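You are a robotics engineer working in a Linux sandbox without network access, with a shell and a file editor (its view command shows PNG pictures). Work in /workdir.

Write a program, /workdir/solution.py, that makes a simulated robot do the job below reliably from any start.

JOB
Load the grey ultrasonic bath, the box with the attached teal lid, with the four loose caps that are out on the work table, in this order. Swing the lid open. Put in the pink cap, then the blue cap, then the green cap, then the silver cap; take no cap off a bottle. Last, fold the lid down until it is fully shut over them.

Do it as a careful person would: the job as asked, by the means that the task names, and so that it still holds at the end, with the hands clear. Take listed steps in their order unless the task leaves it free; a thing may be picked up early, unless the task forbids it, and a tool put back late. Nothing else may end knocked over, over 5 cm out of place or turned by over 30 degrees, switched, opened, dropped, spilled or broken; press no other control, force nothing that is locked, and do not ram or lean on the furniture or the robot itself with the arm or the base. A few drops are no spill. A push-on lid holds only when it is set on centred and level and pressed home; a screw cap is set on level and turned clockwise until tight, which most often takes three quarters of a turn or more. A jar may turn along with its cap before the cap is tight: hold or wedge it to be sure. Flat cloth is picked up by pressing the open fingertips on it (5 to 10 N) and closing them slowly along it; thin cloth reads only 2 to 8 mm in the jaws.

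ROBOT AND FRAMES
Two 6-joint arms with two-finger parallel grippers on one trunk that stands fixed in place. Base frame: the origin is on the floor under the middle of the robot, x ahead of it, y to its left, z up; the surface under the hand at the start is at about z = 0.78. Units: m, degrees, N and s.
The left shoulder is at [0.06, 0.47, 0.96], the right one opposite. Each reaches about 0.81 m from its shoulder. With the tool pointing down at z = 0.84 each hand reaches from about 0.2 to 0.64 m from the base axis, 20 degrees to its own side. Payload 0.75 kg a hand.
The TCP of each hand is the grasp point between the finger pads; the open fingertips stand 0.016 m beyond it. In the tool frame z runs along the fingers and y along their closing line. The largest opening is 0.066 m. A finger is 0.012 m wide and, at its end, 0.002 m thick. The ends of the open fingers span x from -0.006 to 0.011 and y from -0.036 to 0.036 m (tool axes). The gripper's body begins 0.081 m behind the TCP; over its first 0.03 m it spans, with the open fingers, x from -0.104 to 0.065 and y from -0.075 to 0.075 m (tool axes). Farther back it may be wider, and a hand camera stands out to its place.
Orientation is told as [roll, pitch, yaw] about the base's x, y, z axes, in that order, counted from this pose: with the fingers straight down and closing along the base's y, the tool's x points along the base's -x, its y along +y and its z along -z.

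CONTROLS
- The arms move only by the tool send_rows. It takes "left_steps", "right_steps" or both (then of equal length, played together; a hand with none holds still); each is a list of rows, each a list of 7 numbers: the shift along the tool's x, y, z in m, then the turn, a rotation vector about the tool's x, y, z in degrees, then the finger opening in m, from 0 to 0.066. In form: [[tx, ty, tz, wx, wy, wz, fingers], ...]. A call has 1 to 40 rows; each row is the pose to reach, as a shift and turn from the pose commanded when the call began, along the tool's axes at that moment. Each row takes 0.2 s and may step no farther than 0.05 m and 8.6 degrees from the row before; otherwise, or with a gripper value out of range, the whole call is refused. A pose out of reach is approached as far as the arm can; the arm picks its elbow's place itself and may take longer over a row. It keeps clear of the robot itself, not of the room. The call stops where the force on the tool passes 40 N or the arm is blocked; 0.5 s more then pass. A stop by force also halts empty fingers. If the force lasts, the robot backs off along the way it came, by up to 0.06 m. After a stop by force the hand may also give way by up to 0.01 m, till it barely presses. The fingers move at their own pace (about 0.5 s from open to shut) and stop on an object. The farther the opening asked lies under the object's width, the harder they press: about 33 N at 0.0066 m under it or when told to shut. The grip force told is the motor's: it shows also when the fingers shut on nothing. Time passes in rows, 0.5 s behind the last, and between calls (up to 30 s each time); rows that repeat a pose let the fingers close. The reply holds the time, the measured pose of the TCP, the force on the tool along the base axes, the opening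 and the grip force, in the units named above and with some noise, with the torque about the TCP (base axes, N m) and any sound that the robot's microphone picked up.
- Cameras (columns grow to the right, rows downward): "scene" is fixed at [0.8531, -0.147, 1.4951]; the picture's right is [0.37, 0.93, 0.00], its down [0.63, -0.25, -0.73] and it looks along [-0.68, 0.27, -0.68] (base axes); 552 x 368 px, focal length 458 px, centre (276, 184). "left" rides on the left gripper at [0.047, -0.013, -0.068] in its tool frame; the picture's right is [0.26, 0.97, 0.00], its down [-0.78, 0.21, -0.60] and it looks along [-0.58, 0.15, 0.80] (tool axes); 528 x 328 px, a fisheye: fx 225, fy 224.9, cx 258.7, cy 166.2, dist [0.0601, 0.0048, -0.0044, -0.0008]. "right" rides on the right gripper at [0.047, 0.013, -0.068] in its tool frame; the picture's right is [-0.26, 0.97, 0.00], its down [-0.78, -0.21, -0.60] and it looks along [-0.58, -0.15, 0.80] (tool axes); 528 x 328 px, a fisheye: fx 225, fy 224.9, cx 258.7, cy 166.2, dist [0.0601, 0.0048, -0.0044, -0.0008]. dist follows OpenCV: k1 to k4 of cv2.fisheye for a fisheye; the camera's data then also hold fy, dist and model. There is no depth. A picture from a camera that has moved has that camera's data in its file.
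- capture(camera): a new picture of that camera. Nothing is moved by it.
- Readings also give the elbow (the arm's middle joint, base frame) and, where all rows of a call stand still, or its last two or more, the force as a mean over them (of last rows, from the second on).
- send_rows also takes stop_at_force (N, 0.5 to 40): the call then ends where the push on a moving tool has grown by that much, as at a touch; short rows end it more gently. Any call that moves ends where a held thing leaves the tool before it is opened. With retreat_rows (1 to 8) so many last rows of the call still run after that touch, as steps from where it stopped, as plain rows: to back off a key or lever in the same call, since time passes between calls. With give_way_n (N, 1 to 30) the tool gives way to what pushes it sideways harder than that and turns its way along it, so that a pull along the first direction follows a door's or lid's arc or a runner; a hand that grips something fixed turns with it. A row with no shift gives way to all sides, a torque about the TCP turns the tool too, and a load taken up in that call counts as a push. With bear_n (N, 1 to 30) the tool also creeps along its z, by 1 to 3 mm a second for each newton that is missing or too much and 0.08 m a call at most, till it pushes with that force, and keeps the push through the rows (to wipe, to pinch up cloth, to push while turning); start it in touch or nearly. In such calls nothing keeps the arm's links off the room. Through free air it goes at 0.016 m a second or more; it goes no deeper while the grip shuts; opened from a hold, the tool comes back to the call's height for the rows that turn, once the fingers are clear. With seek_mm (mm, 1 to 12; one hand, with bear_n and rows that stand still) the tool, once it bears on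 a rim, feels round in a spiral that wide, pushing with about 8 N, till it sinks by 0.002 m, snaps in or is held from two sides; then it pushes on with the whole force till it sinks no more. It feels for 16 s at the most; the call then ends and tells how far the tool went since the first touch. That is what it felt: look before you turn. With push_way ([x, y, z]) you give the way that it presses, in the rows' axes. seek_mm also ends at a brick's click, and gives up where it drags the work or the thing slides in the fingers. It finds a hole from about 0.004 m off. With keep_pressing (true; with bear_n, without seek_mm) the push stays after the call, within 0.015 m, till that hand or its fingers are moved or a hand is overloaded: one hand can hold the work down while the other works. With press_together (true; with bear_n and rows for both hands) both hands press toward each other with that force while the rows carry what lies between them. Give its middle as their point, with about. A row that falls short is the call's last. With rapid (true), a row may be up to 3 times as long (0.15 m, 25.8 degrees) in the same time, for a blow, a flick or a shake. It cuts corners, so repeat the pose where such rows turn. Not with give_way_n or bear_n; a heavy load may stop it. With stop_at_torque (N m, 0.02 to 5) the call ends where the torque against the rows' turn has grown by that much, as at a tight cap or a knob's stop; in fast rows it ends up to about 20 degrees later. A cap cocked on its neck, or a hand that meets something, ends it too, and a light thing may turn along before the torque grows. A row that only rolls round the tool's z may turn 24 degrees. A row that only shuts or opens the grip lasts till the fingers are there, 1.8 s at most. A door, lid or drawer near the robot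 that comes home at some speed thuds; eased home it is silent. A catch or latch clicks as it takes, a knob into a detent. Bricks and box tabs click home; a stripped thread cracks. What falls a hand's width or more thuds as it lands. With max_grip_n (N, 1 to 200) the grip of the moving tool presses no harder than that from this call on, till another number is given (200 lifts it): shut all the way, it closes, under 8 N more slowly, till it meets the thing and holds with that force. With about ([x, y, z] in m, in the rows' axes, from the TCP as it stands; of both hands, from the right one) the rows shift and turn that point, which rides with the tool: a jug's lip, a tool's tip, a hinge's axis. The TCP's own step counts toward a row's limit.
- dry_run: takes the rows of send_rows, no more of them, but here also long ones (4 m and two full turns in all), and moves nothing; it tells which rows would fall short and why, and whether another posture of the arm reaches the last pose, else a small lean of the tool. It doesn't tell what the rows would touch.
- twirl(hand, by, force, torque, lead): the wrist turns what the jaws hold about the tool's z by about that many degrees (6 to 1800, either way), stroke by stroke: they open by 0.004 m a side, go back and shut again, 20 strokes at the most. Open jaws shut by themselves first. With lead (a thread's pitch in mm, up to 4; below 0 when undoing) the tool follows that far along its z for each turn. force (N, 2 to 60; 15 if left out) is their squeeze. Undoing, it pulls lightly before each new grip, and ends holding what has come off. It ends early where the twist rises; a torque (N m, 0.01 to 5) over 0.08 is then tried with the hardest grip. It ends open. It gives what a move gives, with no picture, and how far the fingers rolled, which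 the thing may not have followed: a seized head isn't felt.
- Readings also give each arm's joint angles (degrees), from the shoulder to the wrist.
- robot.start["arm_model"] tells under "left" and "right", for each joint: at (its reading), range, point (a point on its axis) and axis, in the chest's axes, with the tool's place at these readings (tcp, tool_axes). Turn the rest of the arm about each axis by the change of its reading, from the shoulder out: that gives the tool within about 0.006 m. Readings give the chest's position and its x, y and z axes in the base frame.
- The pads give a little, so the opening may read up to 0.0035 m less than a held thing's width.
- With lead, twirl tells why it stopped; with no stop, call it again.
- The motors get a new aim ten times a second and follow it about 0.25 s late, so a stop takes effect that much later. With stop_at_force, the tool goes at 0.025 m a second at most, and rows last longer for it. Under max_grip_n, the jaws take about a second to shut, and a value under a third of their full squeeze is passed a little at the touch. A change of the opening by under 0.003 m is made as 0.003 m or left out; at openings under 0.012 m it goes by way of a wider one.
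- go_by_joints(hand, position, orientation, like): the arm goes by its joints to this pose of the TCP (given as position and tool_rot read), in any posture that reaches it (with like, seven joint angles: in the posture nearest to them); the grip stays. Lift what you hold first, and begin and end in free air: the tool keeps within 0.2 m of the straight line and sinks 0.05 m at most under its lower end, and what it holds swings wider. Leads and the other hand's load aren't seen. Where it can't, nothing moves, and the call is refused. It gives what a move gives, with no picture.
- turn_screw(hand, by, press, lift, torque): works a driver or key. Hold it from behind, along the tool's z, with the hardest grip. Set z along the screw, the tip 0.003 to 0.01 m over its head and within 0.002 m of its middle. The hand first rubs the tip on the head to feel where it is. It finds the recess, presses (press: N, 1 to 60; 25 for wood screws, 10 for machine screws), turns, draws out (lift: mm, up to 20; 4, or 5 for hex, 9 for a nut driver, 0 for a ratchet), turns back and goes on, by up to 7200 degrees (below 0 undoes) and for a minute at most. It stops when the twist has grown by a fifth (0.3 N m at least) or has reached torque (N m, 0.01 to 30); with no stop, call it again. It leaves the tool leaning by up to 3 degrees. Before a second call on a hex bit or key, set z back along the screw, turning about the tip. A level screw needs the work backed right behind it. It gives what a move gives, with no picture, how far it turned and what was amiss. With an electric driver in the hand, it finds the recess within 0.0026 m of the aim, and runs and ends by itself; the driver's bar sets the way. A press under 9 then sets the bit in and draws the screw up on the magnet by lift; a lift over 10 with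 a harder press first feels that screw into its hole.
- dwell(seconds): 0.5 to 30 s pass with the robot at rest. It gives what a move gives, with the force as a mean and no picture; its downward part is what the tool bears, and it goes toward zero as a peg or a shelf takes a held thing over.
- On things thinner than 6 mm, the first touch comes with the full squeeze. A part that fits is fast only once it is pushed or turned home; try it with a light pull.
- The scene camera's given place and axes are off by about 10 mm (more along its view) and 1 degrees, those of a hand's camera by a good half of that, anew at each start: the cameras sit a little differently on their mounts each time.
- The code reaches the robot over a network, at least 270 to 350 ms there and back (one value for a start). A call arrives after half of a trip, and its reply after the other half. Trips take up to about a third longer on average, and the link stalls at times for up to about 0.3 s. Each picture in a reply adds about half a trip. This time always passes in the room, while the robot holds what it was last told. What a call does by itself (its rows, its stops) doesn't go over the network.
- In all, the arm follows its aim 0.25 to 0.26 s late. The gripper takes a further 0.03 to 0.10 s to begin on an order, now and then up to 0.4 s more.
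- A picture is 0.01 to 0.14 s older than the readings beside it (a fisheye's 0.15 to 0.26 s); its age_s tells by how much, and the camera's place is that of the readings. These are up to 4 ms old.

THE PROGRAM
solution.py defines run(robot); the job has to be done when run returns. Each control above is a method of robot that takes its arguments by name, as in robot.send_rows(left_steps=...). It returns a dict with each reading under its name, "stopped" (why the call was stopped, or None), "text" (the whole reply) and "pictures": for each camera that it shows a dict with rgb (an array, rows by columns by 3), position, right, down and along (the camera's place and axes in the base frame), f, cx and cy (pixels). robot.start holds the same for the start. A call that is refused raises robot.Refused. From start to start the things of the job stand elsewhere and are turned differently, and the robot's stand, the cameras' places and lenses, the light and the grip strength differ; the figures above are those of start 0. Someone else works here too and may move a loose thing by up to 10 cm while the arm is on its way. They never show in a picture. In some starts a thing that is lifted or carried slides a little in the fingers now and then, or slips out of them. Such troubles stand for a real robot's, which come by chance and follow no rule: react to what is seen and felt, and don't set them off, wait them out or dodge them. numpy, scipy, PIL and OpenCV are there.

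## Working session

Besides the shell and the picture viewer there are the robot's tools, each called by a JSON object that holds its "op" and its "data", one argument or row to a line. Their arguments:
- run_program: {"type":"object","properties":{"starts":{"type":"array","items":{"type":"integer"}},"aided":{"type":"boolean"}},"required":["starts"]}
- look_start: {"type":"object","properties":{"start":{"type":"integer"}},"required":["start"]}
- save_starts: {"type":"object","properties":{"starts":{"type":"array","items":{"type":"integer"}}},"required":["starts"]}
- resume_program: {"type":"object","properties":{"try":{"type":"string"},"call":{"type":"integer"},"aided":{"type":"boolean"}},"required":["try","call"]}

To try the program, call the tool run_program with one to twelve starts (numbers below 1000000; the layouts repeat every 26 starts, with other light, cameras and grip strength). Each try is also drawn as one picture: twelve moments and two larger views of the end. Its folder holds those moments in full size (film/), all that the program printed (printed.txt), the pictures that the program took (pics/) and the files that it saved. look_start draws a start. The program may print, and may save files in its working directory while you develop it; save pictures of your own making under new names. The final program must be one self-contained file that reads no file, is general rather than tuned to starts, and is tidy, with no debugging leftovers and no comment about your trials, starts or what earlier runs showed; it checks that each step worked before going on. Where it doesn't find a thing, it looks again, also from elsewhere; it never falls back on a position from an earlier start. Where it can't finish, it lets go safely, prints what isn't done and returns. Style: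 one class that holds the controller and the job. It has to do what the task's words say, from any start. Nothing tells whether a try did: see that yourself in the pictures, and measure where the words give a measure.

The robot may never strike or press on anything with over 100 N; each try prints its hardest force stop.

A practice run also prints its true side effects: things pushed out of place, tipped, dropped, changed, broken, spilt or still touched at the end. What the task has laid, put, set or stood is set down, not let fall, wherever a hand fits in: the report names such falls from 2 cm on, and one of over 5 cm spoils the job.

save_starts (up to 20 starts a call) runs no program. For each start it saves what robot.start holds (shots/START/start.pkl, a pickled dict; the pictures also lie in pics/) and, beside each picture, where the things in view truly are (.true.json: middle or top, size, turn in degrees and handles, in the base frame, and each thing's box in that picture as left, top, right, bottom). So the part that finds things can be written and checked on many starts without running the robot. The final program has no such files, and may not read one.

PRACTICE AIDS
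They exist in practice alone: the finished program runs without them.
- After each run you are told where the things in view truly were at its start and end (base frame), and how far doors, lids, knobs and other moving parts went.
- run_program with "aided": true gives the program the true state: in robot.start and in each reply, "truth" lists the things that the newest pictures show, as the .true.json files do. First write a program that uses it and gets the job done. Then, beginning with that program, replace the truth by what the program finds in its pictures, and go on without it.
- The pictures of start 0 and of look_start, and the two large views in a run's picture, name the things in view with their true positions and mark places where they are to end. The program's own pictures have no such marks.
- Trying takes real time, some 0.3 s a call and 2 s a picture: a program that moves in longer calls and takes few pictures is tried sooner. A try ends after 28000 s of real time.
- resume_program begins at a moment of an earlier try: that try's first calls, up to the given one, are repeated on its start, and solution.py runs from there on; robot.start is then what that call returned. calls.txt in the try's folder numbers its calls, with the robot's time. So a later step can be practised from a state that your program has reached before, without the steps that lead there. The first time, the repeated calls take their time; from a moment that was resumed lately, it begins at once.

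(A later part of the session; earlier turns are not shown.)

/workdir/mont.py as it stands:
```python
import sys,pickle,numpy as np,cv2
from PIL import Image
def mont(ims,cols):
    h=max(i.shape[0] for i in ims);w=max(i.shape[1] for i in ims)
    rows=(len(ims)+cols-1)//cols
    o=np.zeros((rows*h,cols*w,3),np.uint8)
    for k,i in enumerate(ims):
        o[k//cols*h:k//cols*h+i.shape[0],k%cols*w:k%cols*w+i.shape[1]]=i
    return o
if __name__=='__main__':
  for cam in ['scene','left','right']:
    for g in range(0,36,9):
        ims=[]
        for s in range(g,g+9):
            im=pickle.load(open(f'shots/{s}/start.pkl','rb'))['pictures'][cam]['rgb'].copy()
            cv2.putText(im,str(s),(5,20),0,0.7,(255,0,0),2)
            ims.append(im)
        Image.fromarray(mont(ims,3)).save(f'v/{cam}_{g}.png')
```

{"op": "run_program", "data": {
  "starts": [78024,78025,78019,78010,78015,78020,78012,78017,78018,78021,78022,78023]
}}

```text
start 78024: the program ran to its end; ended at 556 s after 201 calls; force stops 0; side effects: none; picture: runs/040_start78024/film.png
truly, at the start (base frame, m): bath lid middle [0.546, 0.043, 0.903], turned to -0.0 degrees (shut 0.0, open 100.0); spray cap middle [0.49, 0.2, 0.794], turned -90.0 degrees; spray cap middle [0.45, -0.1, 0.794], turned -90.0 degrees; spray cap middle [0.41, 0.2, 0.794], turned -90.0 degrees; roll-on cap middle [0.38, -0.1, 0.794], turned -90.0 degrees; bath start button middle [0.493, -0.006, 0.836], slid to -0.0 (shut 0.0, open 0.003); ultrasonic bath middle [0.551, 0.043, 0.842], turned -83.0 degrees; ultrasonic bath cord middle [0.602, -0.149, 0.818]
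truly, at the end (base frame, m): bath lid middle [0.546, 0.043, 0.903], turned to -0.0 degrees (shut 0.0, open 100.0); spray cap middle [0.568, 0.053, 0.849], turned -23.0 degrees; bath top [0.548, 0.043, 0.835], turned -83.0 degrees; spray cap middle [0.568, 0.002, 0.849], turned -68.0 degrees; spray cap middle [0.538, 0.06, 0.849], turned 7.0 degrees; roll-on cap middle [0.544, 0.019, 0.849], turned -58.0 degrees
truly, parts that move: bath lid turns from 0 (shut) to 100 (open) degrees: -0 at the start, -0 to 97.7 on the way, -0 at the end; bath start button slides from 0 (shut) to 3 (open) mm: -0 at the start, -0 to -0 on the way, -0 at the end
The four caps are in the bath and its lid is shut.

start 78025: the program ran to its end; ended at 453 s after 174 calls; force stops 0; side effects: none; picture: runs/040_start78025/film.png
truly, at the start (base frame, m): bath lid middle [0.399, 0.014, 0.903], turned to -0.0 degrees (shut 0.0, open 100.0); spray cap middle [0.49, 0.15, 0.794], turned -90.0 degrees; spray cap middle [0.45, -0.15, 0.794], turned -90.0 degrees; spray cap middle [0.41, 0.15, 0.794], turned -90.0 degrees; roll-on cap middle [0.38, -0.15, 0.794], turned -90.0 degrees; bath start button middle [0.388, -0.057, 0.836], slid to -0.0 (shut 0.0, open 0.003); ultrasonic bath middle [0.402, 0.017, 0.842], turned -44.0 degrees; ultrasonic bath cord middle [0.578, -0.096, 0.791]
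truly, at the end (base frame, m): bath lid middle [0.399, 0.014, 0.903], turned to -0.0 degrees (shut 0.0, open 100.0); bath top [0.4, 0.015, 0.835], turned -44.0 degrees
truly, parts that move: bath lid turns from 0 (shut) to 100 (open) degrees: -0 at the start, -0 to 100 on the way, -0 at the end; bath start button slides from 0 (shut) to 3 (open) mm: -0 at the start, -0 to -0 on the way, -0 at the end
The four caps are in the bath and its lid is shut.

start 78019: the program ran to its end; ended at 469 s after 165 calls; force stops 0; side effects: none; picture: runs/040_start78019/film.png
truly, at the start (base frame, m): bath lid middle [0.394, -0.059, 0.903], turned to -0.0 degrees (shut 0.0, open 100.0); spray cap middle [0.49, 0.1, 0.794], turned -90.0 degrees; spray cap middle [0.45, -0.2, 0.794], turned -90.0 degrees; spray cap middle [0.41, 0.1, 0.794], turned -90.0 degrees; roll-on cap middle [0.38, -0.2, 0.794], turned -90.0 degrees; bath start button middle [0.324, -0.076, 0.836], slid to -0.0 (shut 0.0, open 0.003); ultrasonic bath middle [0.399, -0.061, 0.842], turned -113.0 degrees; ultrasonic bath cord middle [0.479, -0.284, 0.793]
truly, at the end (base frame, m): bath lid middle [0.394, -0.059, 0.903], turned to -0.0 degrees (shut 0.0, open 100.0); ultrasonic bath cord middle [0.479, -0.284, 0.793]; bath start button middle [0.324, -0.076, 0.836], slid to -0.0 (shut 0.0, open 0.003)
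truly, parts that move: bath lid turns from 0 (shut) to 100 (open) degrees: -0 at the start, -0 to 98.2 on the way, -0 at the end; bath start button slides from 0 (shut) to 3 (open) mm: -0 at the start, -0 to -0 on the way, -0 at the end
The four caps are in the bath and its lid is shut.

start 78010: the program ran to its end; ended at 656 s after 237 calls; force stops 0; side effects: none; picture: runs/040_start78010/film.png
truly, at the start (base frame, m): bath lid middle [0.509, 0.045, 0.903], turned to -0.0 degrees (shut 0.0, open 100.0); spray cap middle [0.54, 0.2, 0.794], turned -90.0 degrees; spray cap middle [0.5, -0.1, 0.794], turned -90.0 degrees; spray cap middle [0.46, 0.2, 0.794], turned -90.0 degrees; roll-on cap middle [0.43, -0.1, 0.794], turned -90.0 degrees; bath start button middle [0.439, 0.032, 0.836], slid to -0.0 (shut 0.0, open 0.003); ultrasonic bath middle [0.514, 0.043, 0.842], turned -116.0 degrees; ultrasonic bath cord middle [0.55, -0.183, 0.795]
truly, at the end (base frame, m): bath lid middle [0.51, 0.044, 0.903], turned to -0.0 degrees (shut 0.0, open 100.0)
truly, parts that move: bath lid turns from 0 (shut) to 100 (open) degrees: -0 at the start, -0 to 98.5 on the way, -0 at the end; bath start button slides from 0 (shut) to 3 (open) mm: -0 at the start, -0 to -0 on the way, -0 at the end
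The four caps are in the bath and its lid is shut.

start 78015: the program ran to its end; ended at 588 s after 223 calls; force stops 0; side effects: none; picture: runs/040_start78015/film.png
truly, at the start (base frame, m): bath lid middle [0.506, 0.031, 0.903], turned to -0.0 degrees (shut 0.0, open 100.0); spray cap middle [0.54, 0.15, 0.794], turned -90.0 degrees; spray cap middle [0.5, -0.15, 0.794], turned -90.0 degrees; spray cap middle [0.46, 0.15, 0.794], turned -90.0 degrees; roll-on cap middle [0.43, -0.15, 0.794], turned -90.0 degrees; bath start button middle [0.458, 0.084, 0.836], slid to -0.0 (shut 0.0, open 0.003); ultrasonic bath middle [0.506, 0.026, 0.842], turned -174.0 degrees; ultrasonic bath cord middle [0.518, -0.158, 0.792]
truly, at the end (base frame, m): bath lid middle [0.505, 0.031, 0.903], turned to -0.0 degrees (shut 0.0, open 100.0); spray cap middle [0.522, 0.016, 0.849], turned -107.0 degrees; bath top [0.505, 0.029, 0.835], turned -174.0 degrees; spray cap middle [0.504, 0.045, 0.845], turned -39.0 degrees; spray cap middle [0.468, -0.001, 0.849], turned -79.0 degrees; roll-on cap middle [0.56, 0.027, 0.849], turned -151.0 degrees
truly, parts that move: bath lid turns from 0 (shut) to 100 (open) degrees: -0 at the start, -0 to 100 on the way, -0 at the end; bath start button slides from 0 (shut) to 3 (open) mm: -0 at the start, -0 to -0 on the way, -0 at the end
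The four caps are in the bath and its lid is shut.

start 78020: the program ran to its end; ended at 607 s after 224 calls; force stops 0; side effects: none; picture: runs/040_start78020/film.png
truly, at the start (base frame, m): bath lid middle [0.416, 0.094, 0.903], turned to -0.0 degrees (shut 0.0, open 100.0); spray cap middle [0.54, 0.2, 0.794], turned -90.0 degrees; spray cap middle [0.495, -0.1, 0.794], turned -68.0 degrees; spray cap middle [0.46, 0.2, 0.794], turned -90.0 degrees; roll-on cap middle [0.43, -0.1, 0.794], turned -90.0 degrees; bath start button middle [0.374, 0.152, 0.836], slid to -0.0 (shut 0.0, open 0.003); ultrasonic bath middle [0.416, 0.089, 0.842], turned -180.0 degrees; ultrasonic bath cord middle [0.495, -0.087, 0.79]
truly, at the end (base frame, m): bath lid middle [0.416, 0.093, 0.903], turned to -0.0 degrees (shut 0.0, open 100.0); bath top [0.416, 0.092, 0.835], turned -180.0 degrees; bath start button middle [0.374, 0.152, 0.836], slid to -0.0 (shut 0.0, open 0.003); ultrasonic bath middle [0.416, 0.089, 0.842], turned -180.0 degrees
truly, parts that move: bath lid turns from 0 (shut) to 100 (open) degrees: -0 at the start, -0 to 98.3 on the way, -0 at the end; bath start button slides from 0 (shut) to 3 (open) mm: -0 at the start, -0 to -0 on the way, -0 at the end
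The four caps are in the bath and its lid is shut.

start 78012: the program ran to its end; ended at 526 s after 194 calls; force stops 0; side effects: none; picture: runs/040_start78012/film.png
truly, at the start (base frame, m): bath lid middle [0.502, 0.024, 0.903], turned to -0.0 degrees (shut 0.0, open 100.0); spray cap middle [0.49, 0.15, 0.794], turned -90.0 degrees; spray cap middle [0.45, -0.15, 0.794], turned -90.0 degrees; spray cap middle [0.41, 0.15, 0.794], turned -90.0 degrees; roll-on cap middle [0.38, -0.15, 0.794], turned -90.0 degrees; ultrasonic bath middle [0.497, 0.023, 0.842], turned 110.0 degrees; ultrasonic bath cord middle [0.491, -0.094, 0.791]; bath start button middle [0.542, 0.084, 0.836], slid to -0.0 (shut 0.0, open 0.003)
truly, at the end (base frame, m): bath lid middle [0.502, 0.025, 0.903], turned to -0.0 degrees (shut 0.0, open 100.0); bath top [0.5, 0.024, 0.835], turned 110.0 degrees
truly, parts that move: bath lid turns from 0 (shut) to 100 (open) degrees: -0 at the start, -0 to 100 on the way, -0 at the end; bath start button slides from 0 (shut) to 3 (open) mm: -0 at the start, -0 to -0 on the way, -0 at the end
The four caps are in the bath and its lid is shut.

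start 78017: the program ran to its end; ended at 544 s after 205 calls; force stops 0; side effects: none; picture: runs/040_start78017/film.png
truly, at the start (base frame, m): bath lid middle [0.483, -0.04, 0.903], turned to -0.0 degrees (shut 0.0, open 100.0); spray cap middle [0.49, 0.1, 0.794], turned -90.0 degrees; spray cap middle [0.45, -0.2, 0.794], turned -90.0 degrees; spray cap middle [0.41, 0.1, 0.794], turned -90.0 degrees; roll-on cap middle [0.38, -0.2, 0.794], turned -90.0 degrees; bath start button middle [0.495, -0.11, 0.836], slid to -0.0 (shut 0.0, open 0.003); ultrasonic bath middle [0.485, -0.035, 0.842], turned -26.0 degrees; ultrasonic bath cord middle [0.585, -0.158, 0.791]
truly, at the end (base frame, m): bath lid middle [0.483, -0.04, 0.903], turned to -0.0 degrees (shut 0.0, open 100.0)
truly, parts that move: bath lid turns from 0 (shut) to 100 (open) degrees: -0 at the start, -0 to 100 on the way, -0 at the end; bath start button slides from 0 (shut) to 3 (open) mm: -0 at the start, -0 to -0 on the way, -0 at the end
The four caps are in the bath and its lid is shut.

start 78018: the program ran to its end; ended at 539 s after 194 calls; force stops 0; side effects: none; picture: runs/040_start78018/film.png
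truly, at the start (base frame, m): bath lid middle [0.449, 0.008, 0.903], turned to -0.0 degrees (shut 0.0, open 100.0); spray cap middle [0.49, 0.15, 0.794], turned -90.0 degrees; spray cap middle [0.448, -0.15, 0.794], turned -90.0 degrees; spray cap middle [0.41, 0.15, 0.794], turned -90.0 degrees; roll-on cap middle [0.38, -0.15, 0.794], turned -90.0 degrees; bath start button middle [0.377, 0.002, 0.836], slid to -0.0 (shut 0.0, open 0.003); ultrasonic bath middle [0.453, 0.005, 0.842], turned -121.0 degrees; ultrasonic bath cord middle [0.499, -0.227, 0.794]
truly, at the end (base frame, m): bath lid middle [0.448, 0.008, 0.903], turned to -0.0 degrees (shut 0.0, open 100.0); spray cap middle [0.477, 0.027, 0.849], turned -50.0 degrees; roll-on cap middle [0.464, 0.051, 0.849], turned -139.0 degrees; ultrasonic bath cord middle [0.499, -0.227, 0.794]
truly, parts that move: bath lid turns from 0 (shut) to 100 (open) degrees: -0 at the start, -0 to 99.4 on the way, -0 at the end; bath start button slides from 0 (shut) to 3 (open) mm: -0 at the start, -0 to -0 on the way, -0 at the end
The four caps are in the bath and its lid is shut.

start 78021: the program ran to its end; ended at 450 s after 174 calls; force stops 0; side effects: none; picture: runs/040_start78021/film.png
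truly, at the start (base frame, m): bath lid middle [0.495, -0.028, 0.903], turned to -0.0 degrees (shut 0.0, open 100.0); spray cap middle [0.49, 0.1, 0.794], turned -90.0 degrees; spray cap middle [0.449, -0.2, 0.794], turned -89.0 degrees; spray cap middle [0.41, 0.1, 0.794], turned -90.0 degrees; roll-on cap middle [0.38, -0.2, 0.794], turned -90.0 degrees; bath start button middle [0.425, -0.013, 0.836], slid to -0.0 (shut 0.0, open 0.003); ultrasonic bath middle [0.498, -0.031, 0.842], turned -138.0 degrees; ultrasonic bath cord middle [0.497, -0.264, 0.792]
truly, at the end (base frame, m): bath lid middle [0.495, -0.028, 0.903], turned to -0.0 degrees (shut 0.0, open 100.0); spray cap middle [0.481, -0.064, 0.849], turned -72.0 degrees; bath top [0.496, -0.029, 0.835], turned -138.0 degrees; spray cap middle [0.515, -0.021, 0.849], turned -138.0 degrees; roll-on cap middle [0.552, -0.005, 0.849], turned 168.0 degrees; ultrasonic bath cord middle [0.497, -0.264, 0.792]
truly, parts that move: bath lid turns from 0 (shut) to 100 (open) degrees: -0 at the start, -0 to 99.8 on the way, -0 at the end; bath start button slides from 0 (shut) to 3 (open) mm: -0 at the start, -0 to -0 on the way, -0 at the end
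The four caps are in the bath and its lid is shut.

start 78022: the program ran to its end; ended at 450 s after 171 calls; force stops 0; side effects: none; picture: runs/040_start78022/film.png
truly, at the start (base frame, m): bath lid middle [0.408, -0.045, 0.903], turned to -0.0 degrees (shut 0.0, open 100.0); spray cap middle [0.49, 0.1, 0.794], turned -90.0 degrees; spray cap middle [0.45, -0.2, 0.794], turned -90.0 degrees; spray cap middle [0.41, 0.1, 0.794], turned -90.0 degrees; roll-on cap middle [0.38, -0.2, 0.794], turned -90.0 degrees; bath start button middle [0.373, 0.017, 0.836], slid to -0.0 (shut 0.0, open 0.003); ultrasonic bath middle [0.408, -0.05, 0.842], turned 173.0 degrees; ultrasonic bath cord middle [0.443, -0.212, 0.791]
truly, at the end (base frame, m): bath lid middle [0.408, -0.045, 0.903], turned to -0.0 degrees (shut 0.0, open 100.0); spray cap middle [0.442, -0.068, 0.849], turned -160.0 degrees; bath top [0.408, -0.047, 0.835], turned 173.0 degrees; spray cap middle [0.38, -0.032, 0.849], turned 85.0 degrees; spray cap middle [0.386, -0.061, 0.849], turned -76.0 degrees; ultrasonic bath cord middle [0.443, -0.212, 0.791]
truly, parts that move: bath lid turns from 0 (shut) to 100 (open) degrees: -0 at the start, -0 to 100 on the way, -0 at the end; bath start button slides from 0 (shut) to 3 (open) mm: -0 at the start, -0 to -0 on the way, -0 at the end
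The four caps are in the bath and its lid is shut.

start 78023: the program ran to its end; ended at 465 s after 170 calls; force stops 0; side effects: none; picture: runs/040_start78023/film.png
truly, at the start (base frame, m): bath lid middle [0.435, -0.038, 0.903], turned to -0.0 degrees (shut 0.0, open 100.0); spray cap middle [0.49, 0.15, 0.794], turned -90.0 degrees; spray cap middle [0.45, -0.15, 0.794], turned -90.0 degrees; spray cap middle [0.41, 0.15, 0.794], turned -90.0 degrees; roll-on cap middle [0.38, -0.15, 0.794], turned -90.0 degrees; bath start button middle [0.404, 0.026, 0.836], slid to -0.0 (shut 0.0, open 0.003); ultrasonic bath middle [0.434, -0.043, 0.842], turned 170.0 degrees; ultrasonic bath cord middle [0.468, -0.151, 0.796]
truly, at the end (base frame, m): bath lid middle [0.435, -0.039, 0.903], turned to -0.0 degrees (shut 0.0, open 100.0); spray cap middle [0.421, -0.056, 0.849], turned -87.0 degrees; bath top [0.435, -0.04, 0.835], turned 170.0 degrees; spray cap middle [0.472, -0.033, 0.849], turned 125.0 degrees; spray cap middle [0.467, -0.066, 0.849], turned -165.0 degrees; ultrasonic bath cord middle [0.468, -0.151, 0.796]
truly, parts that move: bath lid turns from 0 (shut) to 100 (open) degrees: -0 at the start, -0 to 100 on the way, -0 at the end; bath start button slides from 0 (shut) to 3 (open) mm: -0 at the start, -0 to -0 on the way, -0 at the end
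The four caps are in the bath and its lid is shut.
```

```bash
cd /workdir && rm -f v/a.png; python3 final_check.py runs/040_*; ls -la v/a.png
```

```text
-rw-r--r-- 1 agent agent 2447172 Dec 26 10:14 v/a.png
```

View /workdir/v/a.png

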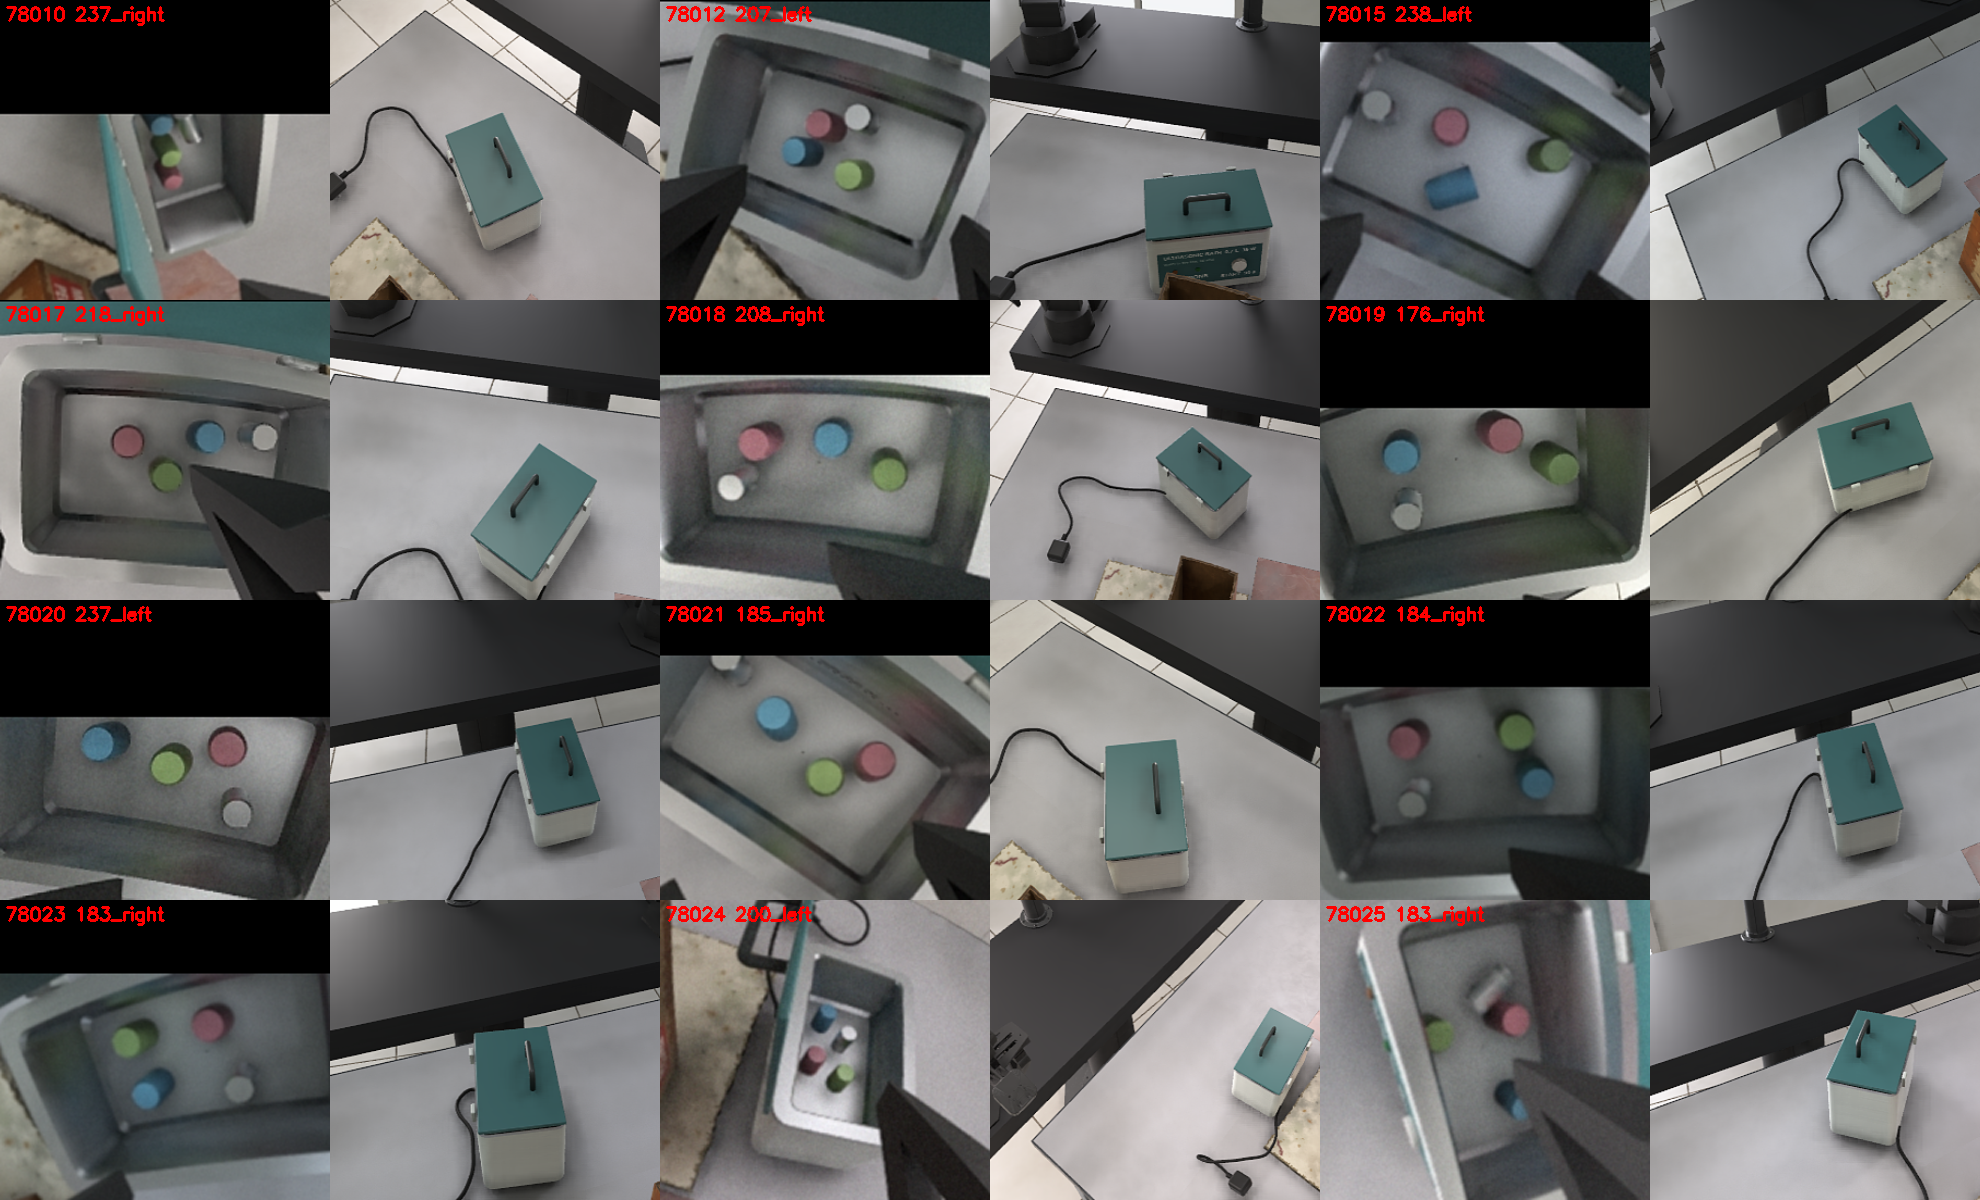

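```bash
cd /workdir && python3 - <<'E'
import cv2,numpy as np,glob,json
from mont import mont
ims=[]
for s in (78015,78025,78010):
    fs=[f for f in sorted(glob.glob(f'runs/040_start{s}/pics/*.png'))]
    # put moments: scene picture followed by a hand picture; then the next hand picture
    nums=[int(f.split('/')[-1][:3]) for f in fs]
    sel=[]
    for i,f in enumerate(fs[:-2]):
        if 'scene' in f and 'scene' not in fs[i+1] and nums[i+1]==nums[i]+1 and nums[i]>60 and 'scene' not in fs[i+2]: sel.append((fs[i+1],fs[i+2]))
    print(s,[(a[-13:],b[-13:]) for a,b in sel])
    row=[]
    for a,b in sel[:7]:
        two=[]
        for f in (a,b):
            im=cv2.imread(f)[:230,130:400].copy();cv2.putText(im,f'{s} '+f.split('/')[-1][:-4],(5,15),0,.5,(0,0,255),1);two.append(im)
        row.append(np.vstack(two))
    while len(row)<7: row.append(row[0]*0)
    ims+=row
cv2.imwrite('v/a.png',mont(ims,7))
E
```

```text
78015 [('/084_left.png', '/095_left.png'), ('114_right.png', '127_right.png'), ('/141_left.png', '/151_left.png'), ('/165_left.png', '/179_left.png'), ('191_right.png', '202_right.png'), ('/220_left.png', '/236_left.png')]
78025 [('/087_left.png', '/100_left.png'), ('117_right.png', '128_right.png'), ('/142_left.png', '/155_left.png'), ('167_right.png', '176_right.png')]
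78010 [('/104_left.png', '/115_left.png'), ('131_right.png', '144_right.png'), ('/159_left.png', '/170_left.png'), ('/185_left.png', '/194_left.png'), ('211_right.png', '225_right.png')]
```

View /workdir/v/a.png

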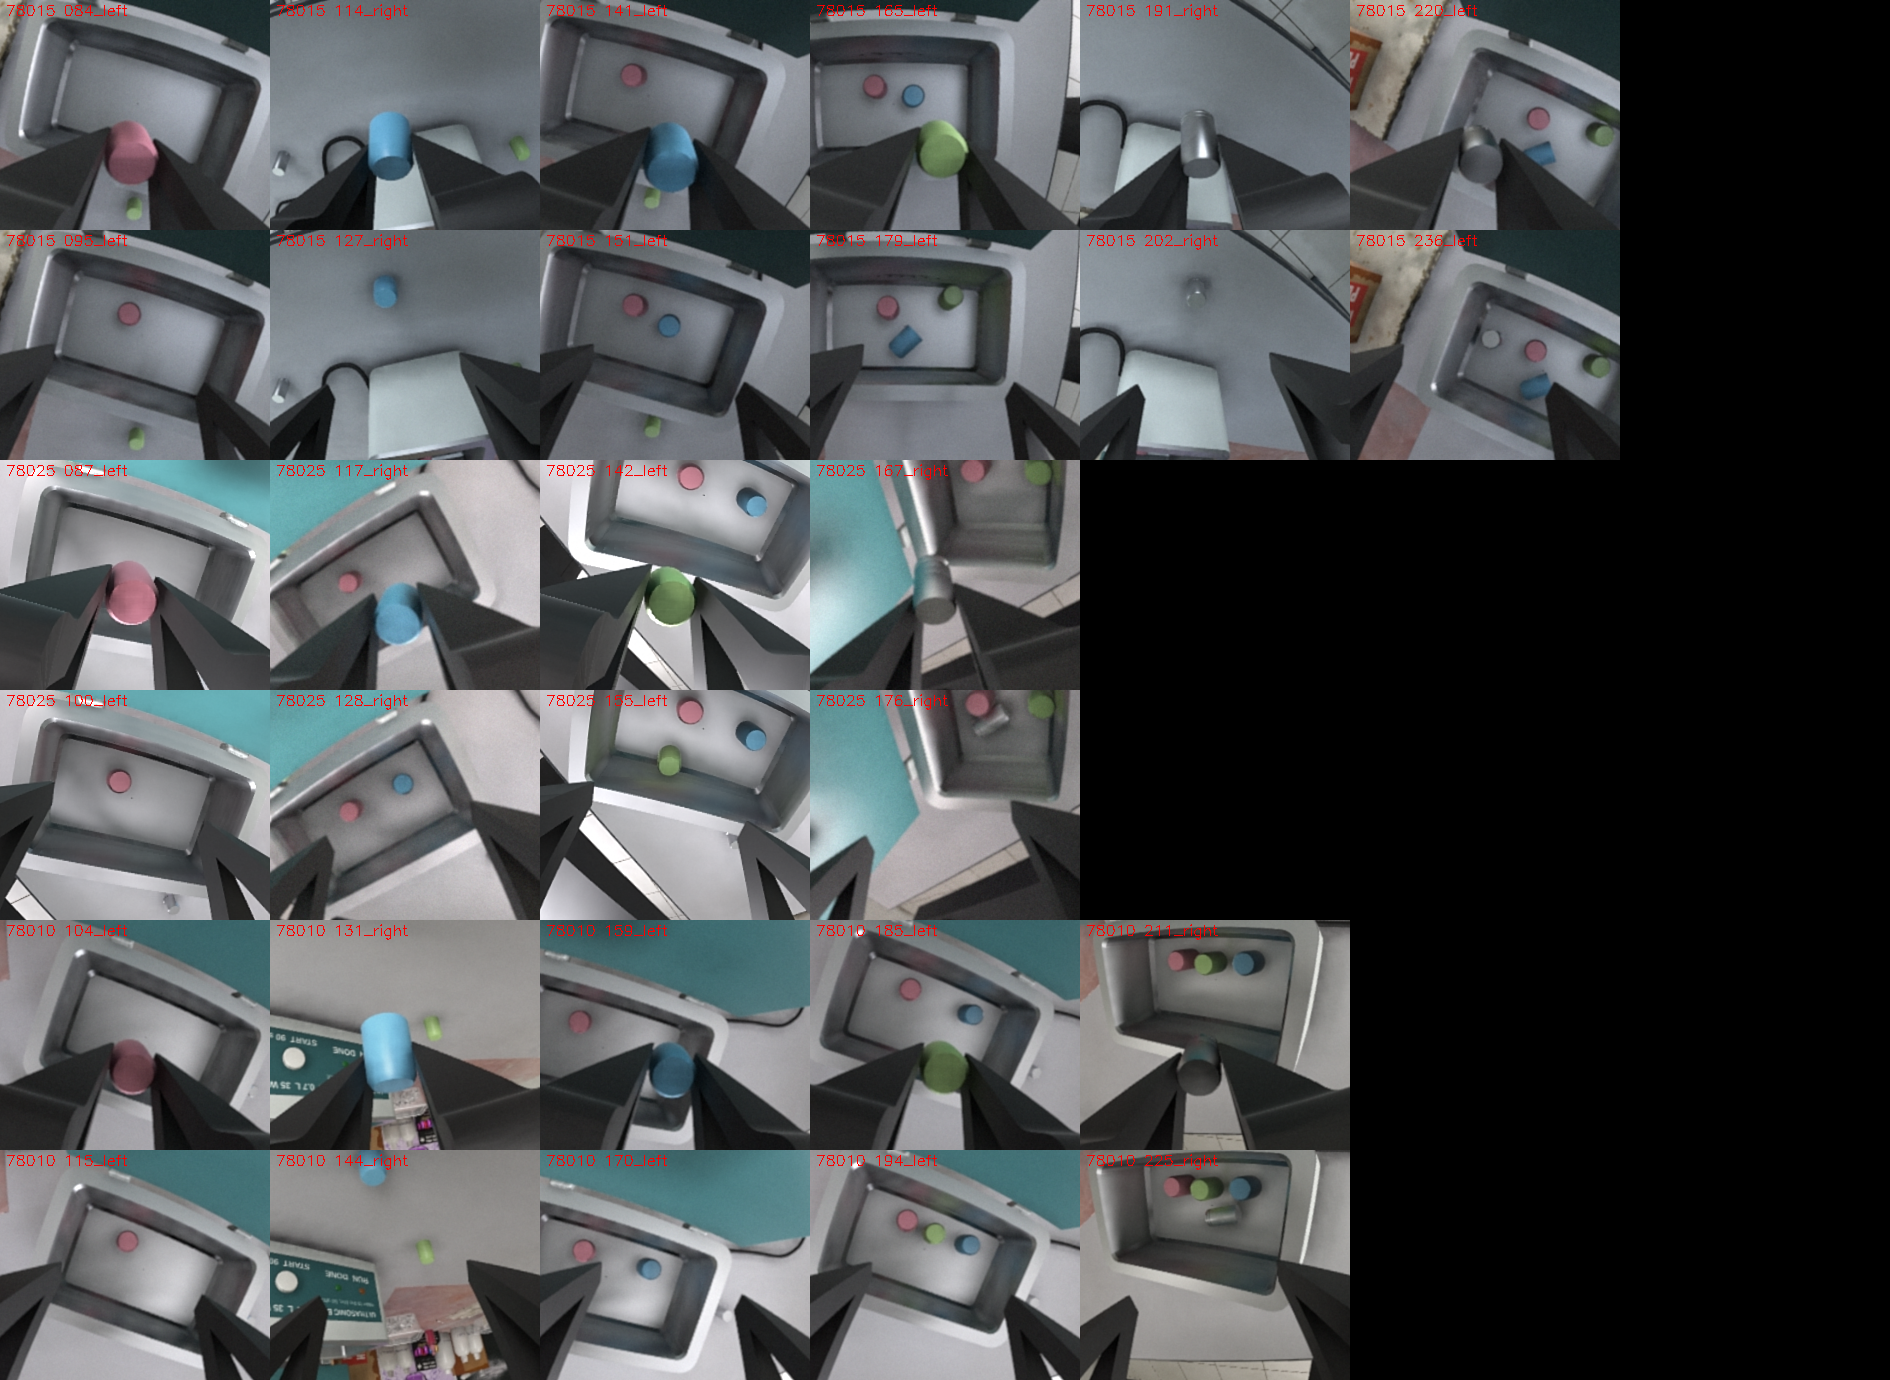

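```bash
cd /workdir && cmp solution.py core.py && cmp solution.py old/core_v8.py && wc -l solution.py && ls runs | tail -5 && cat final_check.py
```

```text
1518 solution.py
040_start78021
040_start78022
040_start78023
040_start78024
040_start78025
import sys,glob,json,numpy as np,cv2
from core import *
def tile(ims,c):
    while len(ims)%c: ims.append(ims[0]*0)
    return np.vstack([np.hstack(ims[i:i+c]) for i in range(0,len(ims),c)])
ims=[]
for run in sys.argv[1:]:
    best=None
    for f in sorted(glob.glob(run+'/pics/*_[lr]*.png'),reverse=True)[:14]:
        rgb=cv2.imread(f)[...,::-1].copy();lens=json.load(open(f[:-4]+'.json'));lens['rgb']=rgb
        col=log_colours(cv2.GaussianBlur(rgb.astype(np.float32),(0,0),.8));val=valid_pixels(lens)
        grey=col[val&(norm(col[...,:2])<.2)];k=classify(col-np.r_[np.median(grey[:,:2],0),np.percentile(grey[:,2],70)],val)
        cs=[]
        for n in('pink','blue','green'):
            _,_,st,ce=cv2.connectedComponentsWithStats((k[n]==1).astype(np.uint8))
            cs.append([c for s,c in zip(st[1:],ce[1:]) if 90<s[4]<2500])
        trios=[np.array([a,b,c]) for a in cs[0] for b in cs[1] for c in cs[2]]
        trios=[t for t in trios if np.ptp(t,axis=0).max()<150]
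        if trios: best=(f,rgb,min(trios,key=lambda t:np.ptp(t,axis=0).max()).mean(0).astype(int));break
    if best is None: a=np.zeros((300,330,3),np.uint8);f='none'
    else:
        f,rgb,c=best
        a=cv2.resize(np.pad(rgb,((100,100),(110,110),(0,0)))[c[1]:c[1]+200,c[0]:c[0]+220],(330,300),interpolation=cv2.INTER_CUBIC)
    cv2.putText(a,run.split('start')[1]+' '+f.split('/')[-1][:-4],(5,20),0,.6,(255,0,0),2)
    e=cv2.imread(sorted(glob.glob(run+'/film/*.png'))[-1])[...,::-1];h,w=e.shape[:2]
    e=cv2.resize(e[int(.25*h):,int(.15*w):int(.7*w)],(330,300),interpolation=cv2.INTER_AREA)
    ims.append(np.hstack([a,e]))
cv2.imwrite('v/a.png',tile(ims,3)[...,::-1])
```

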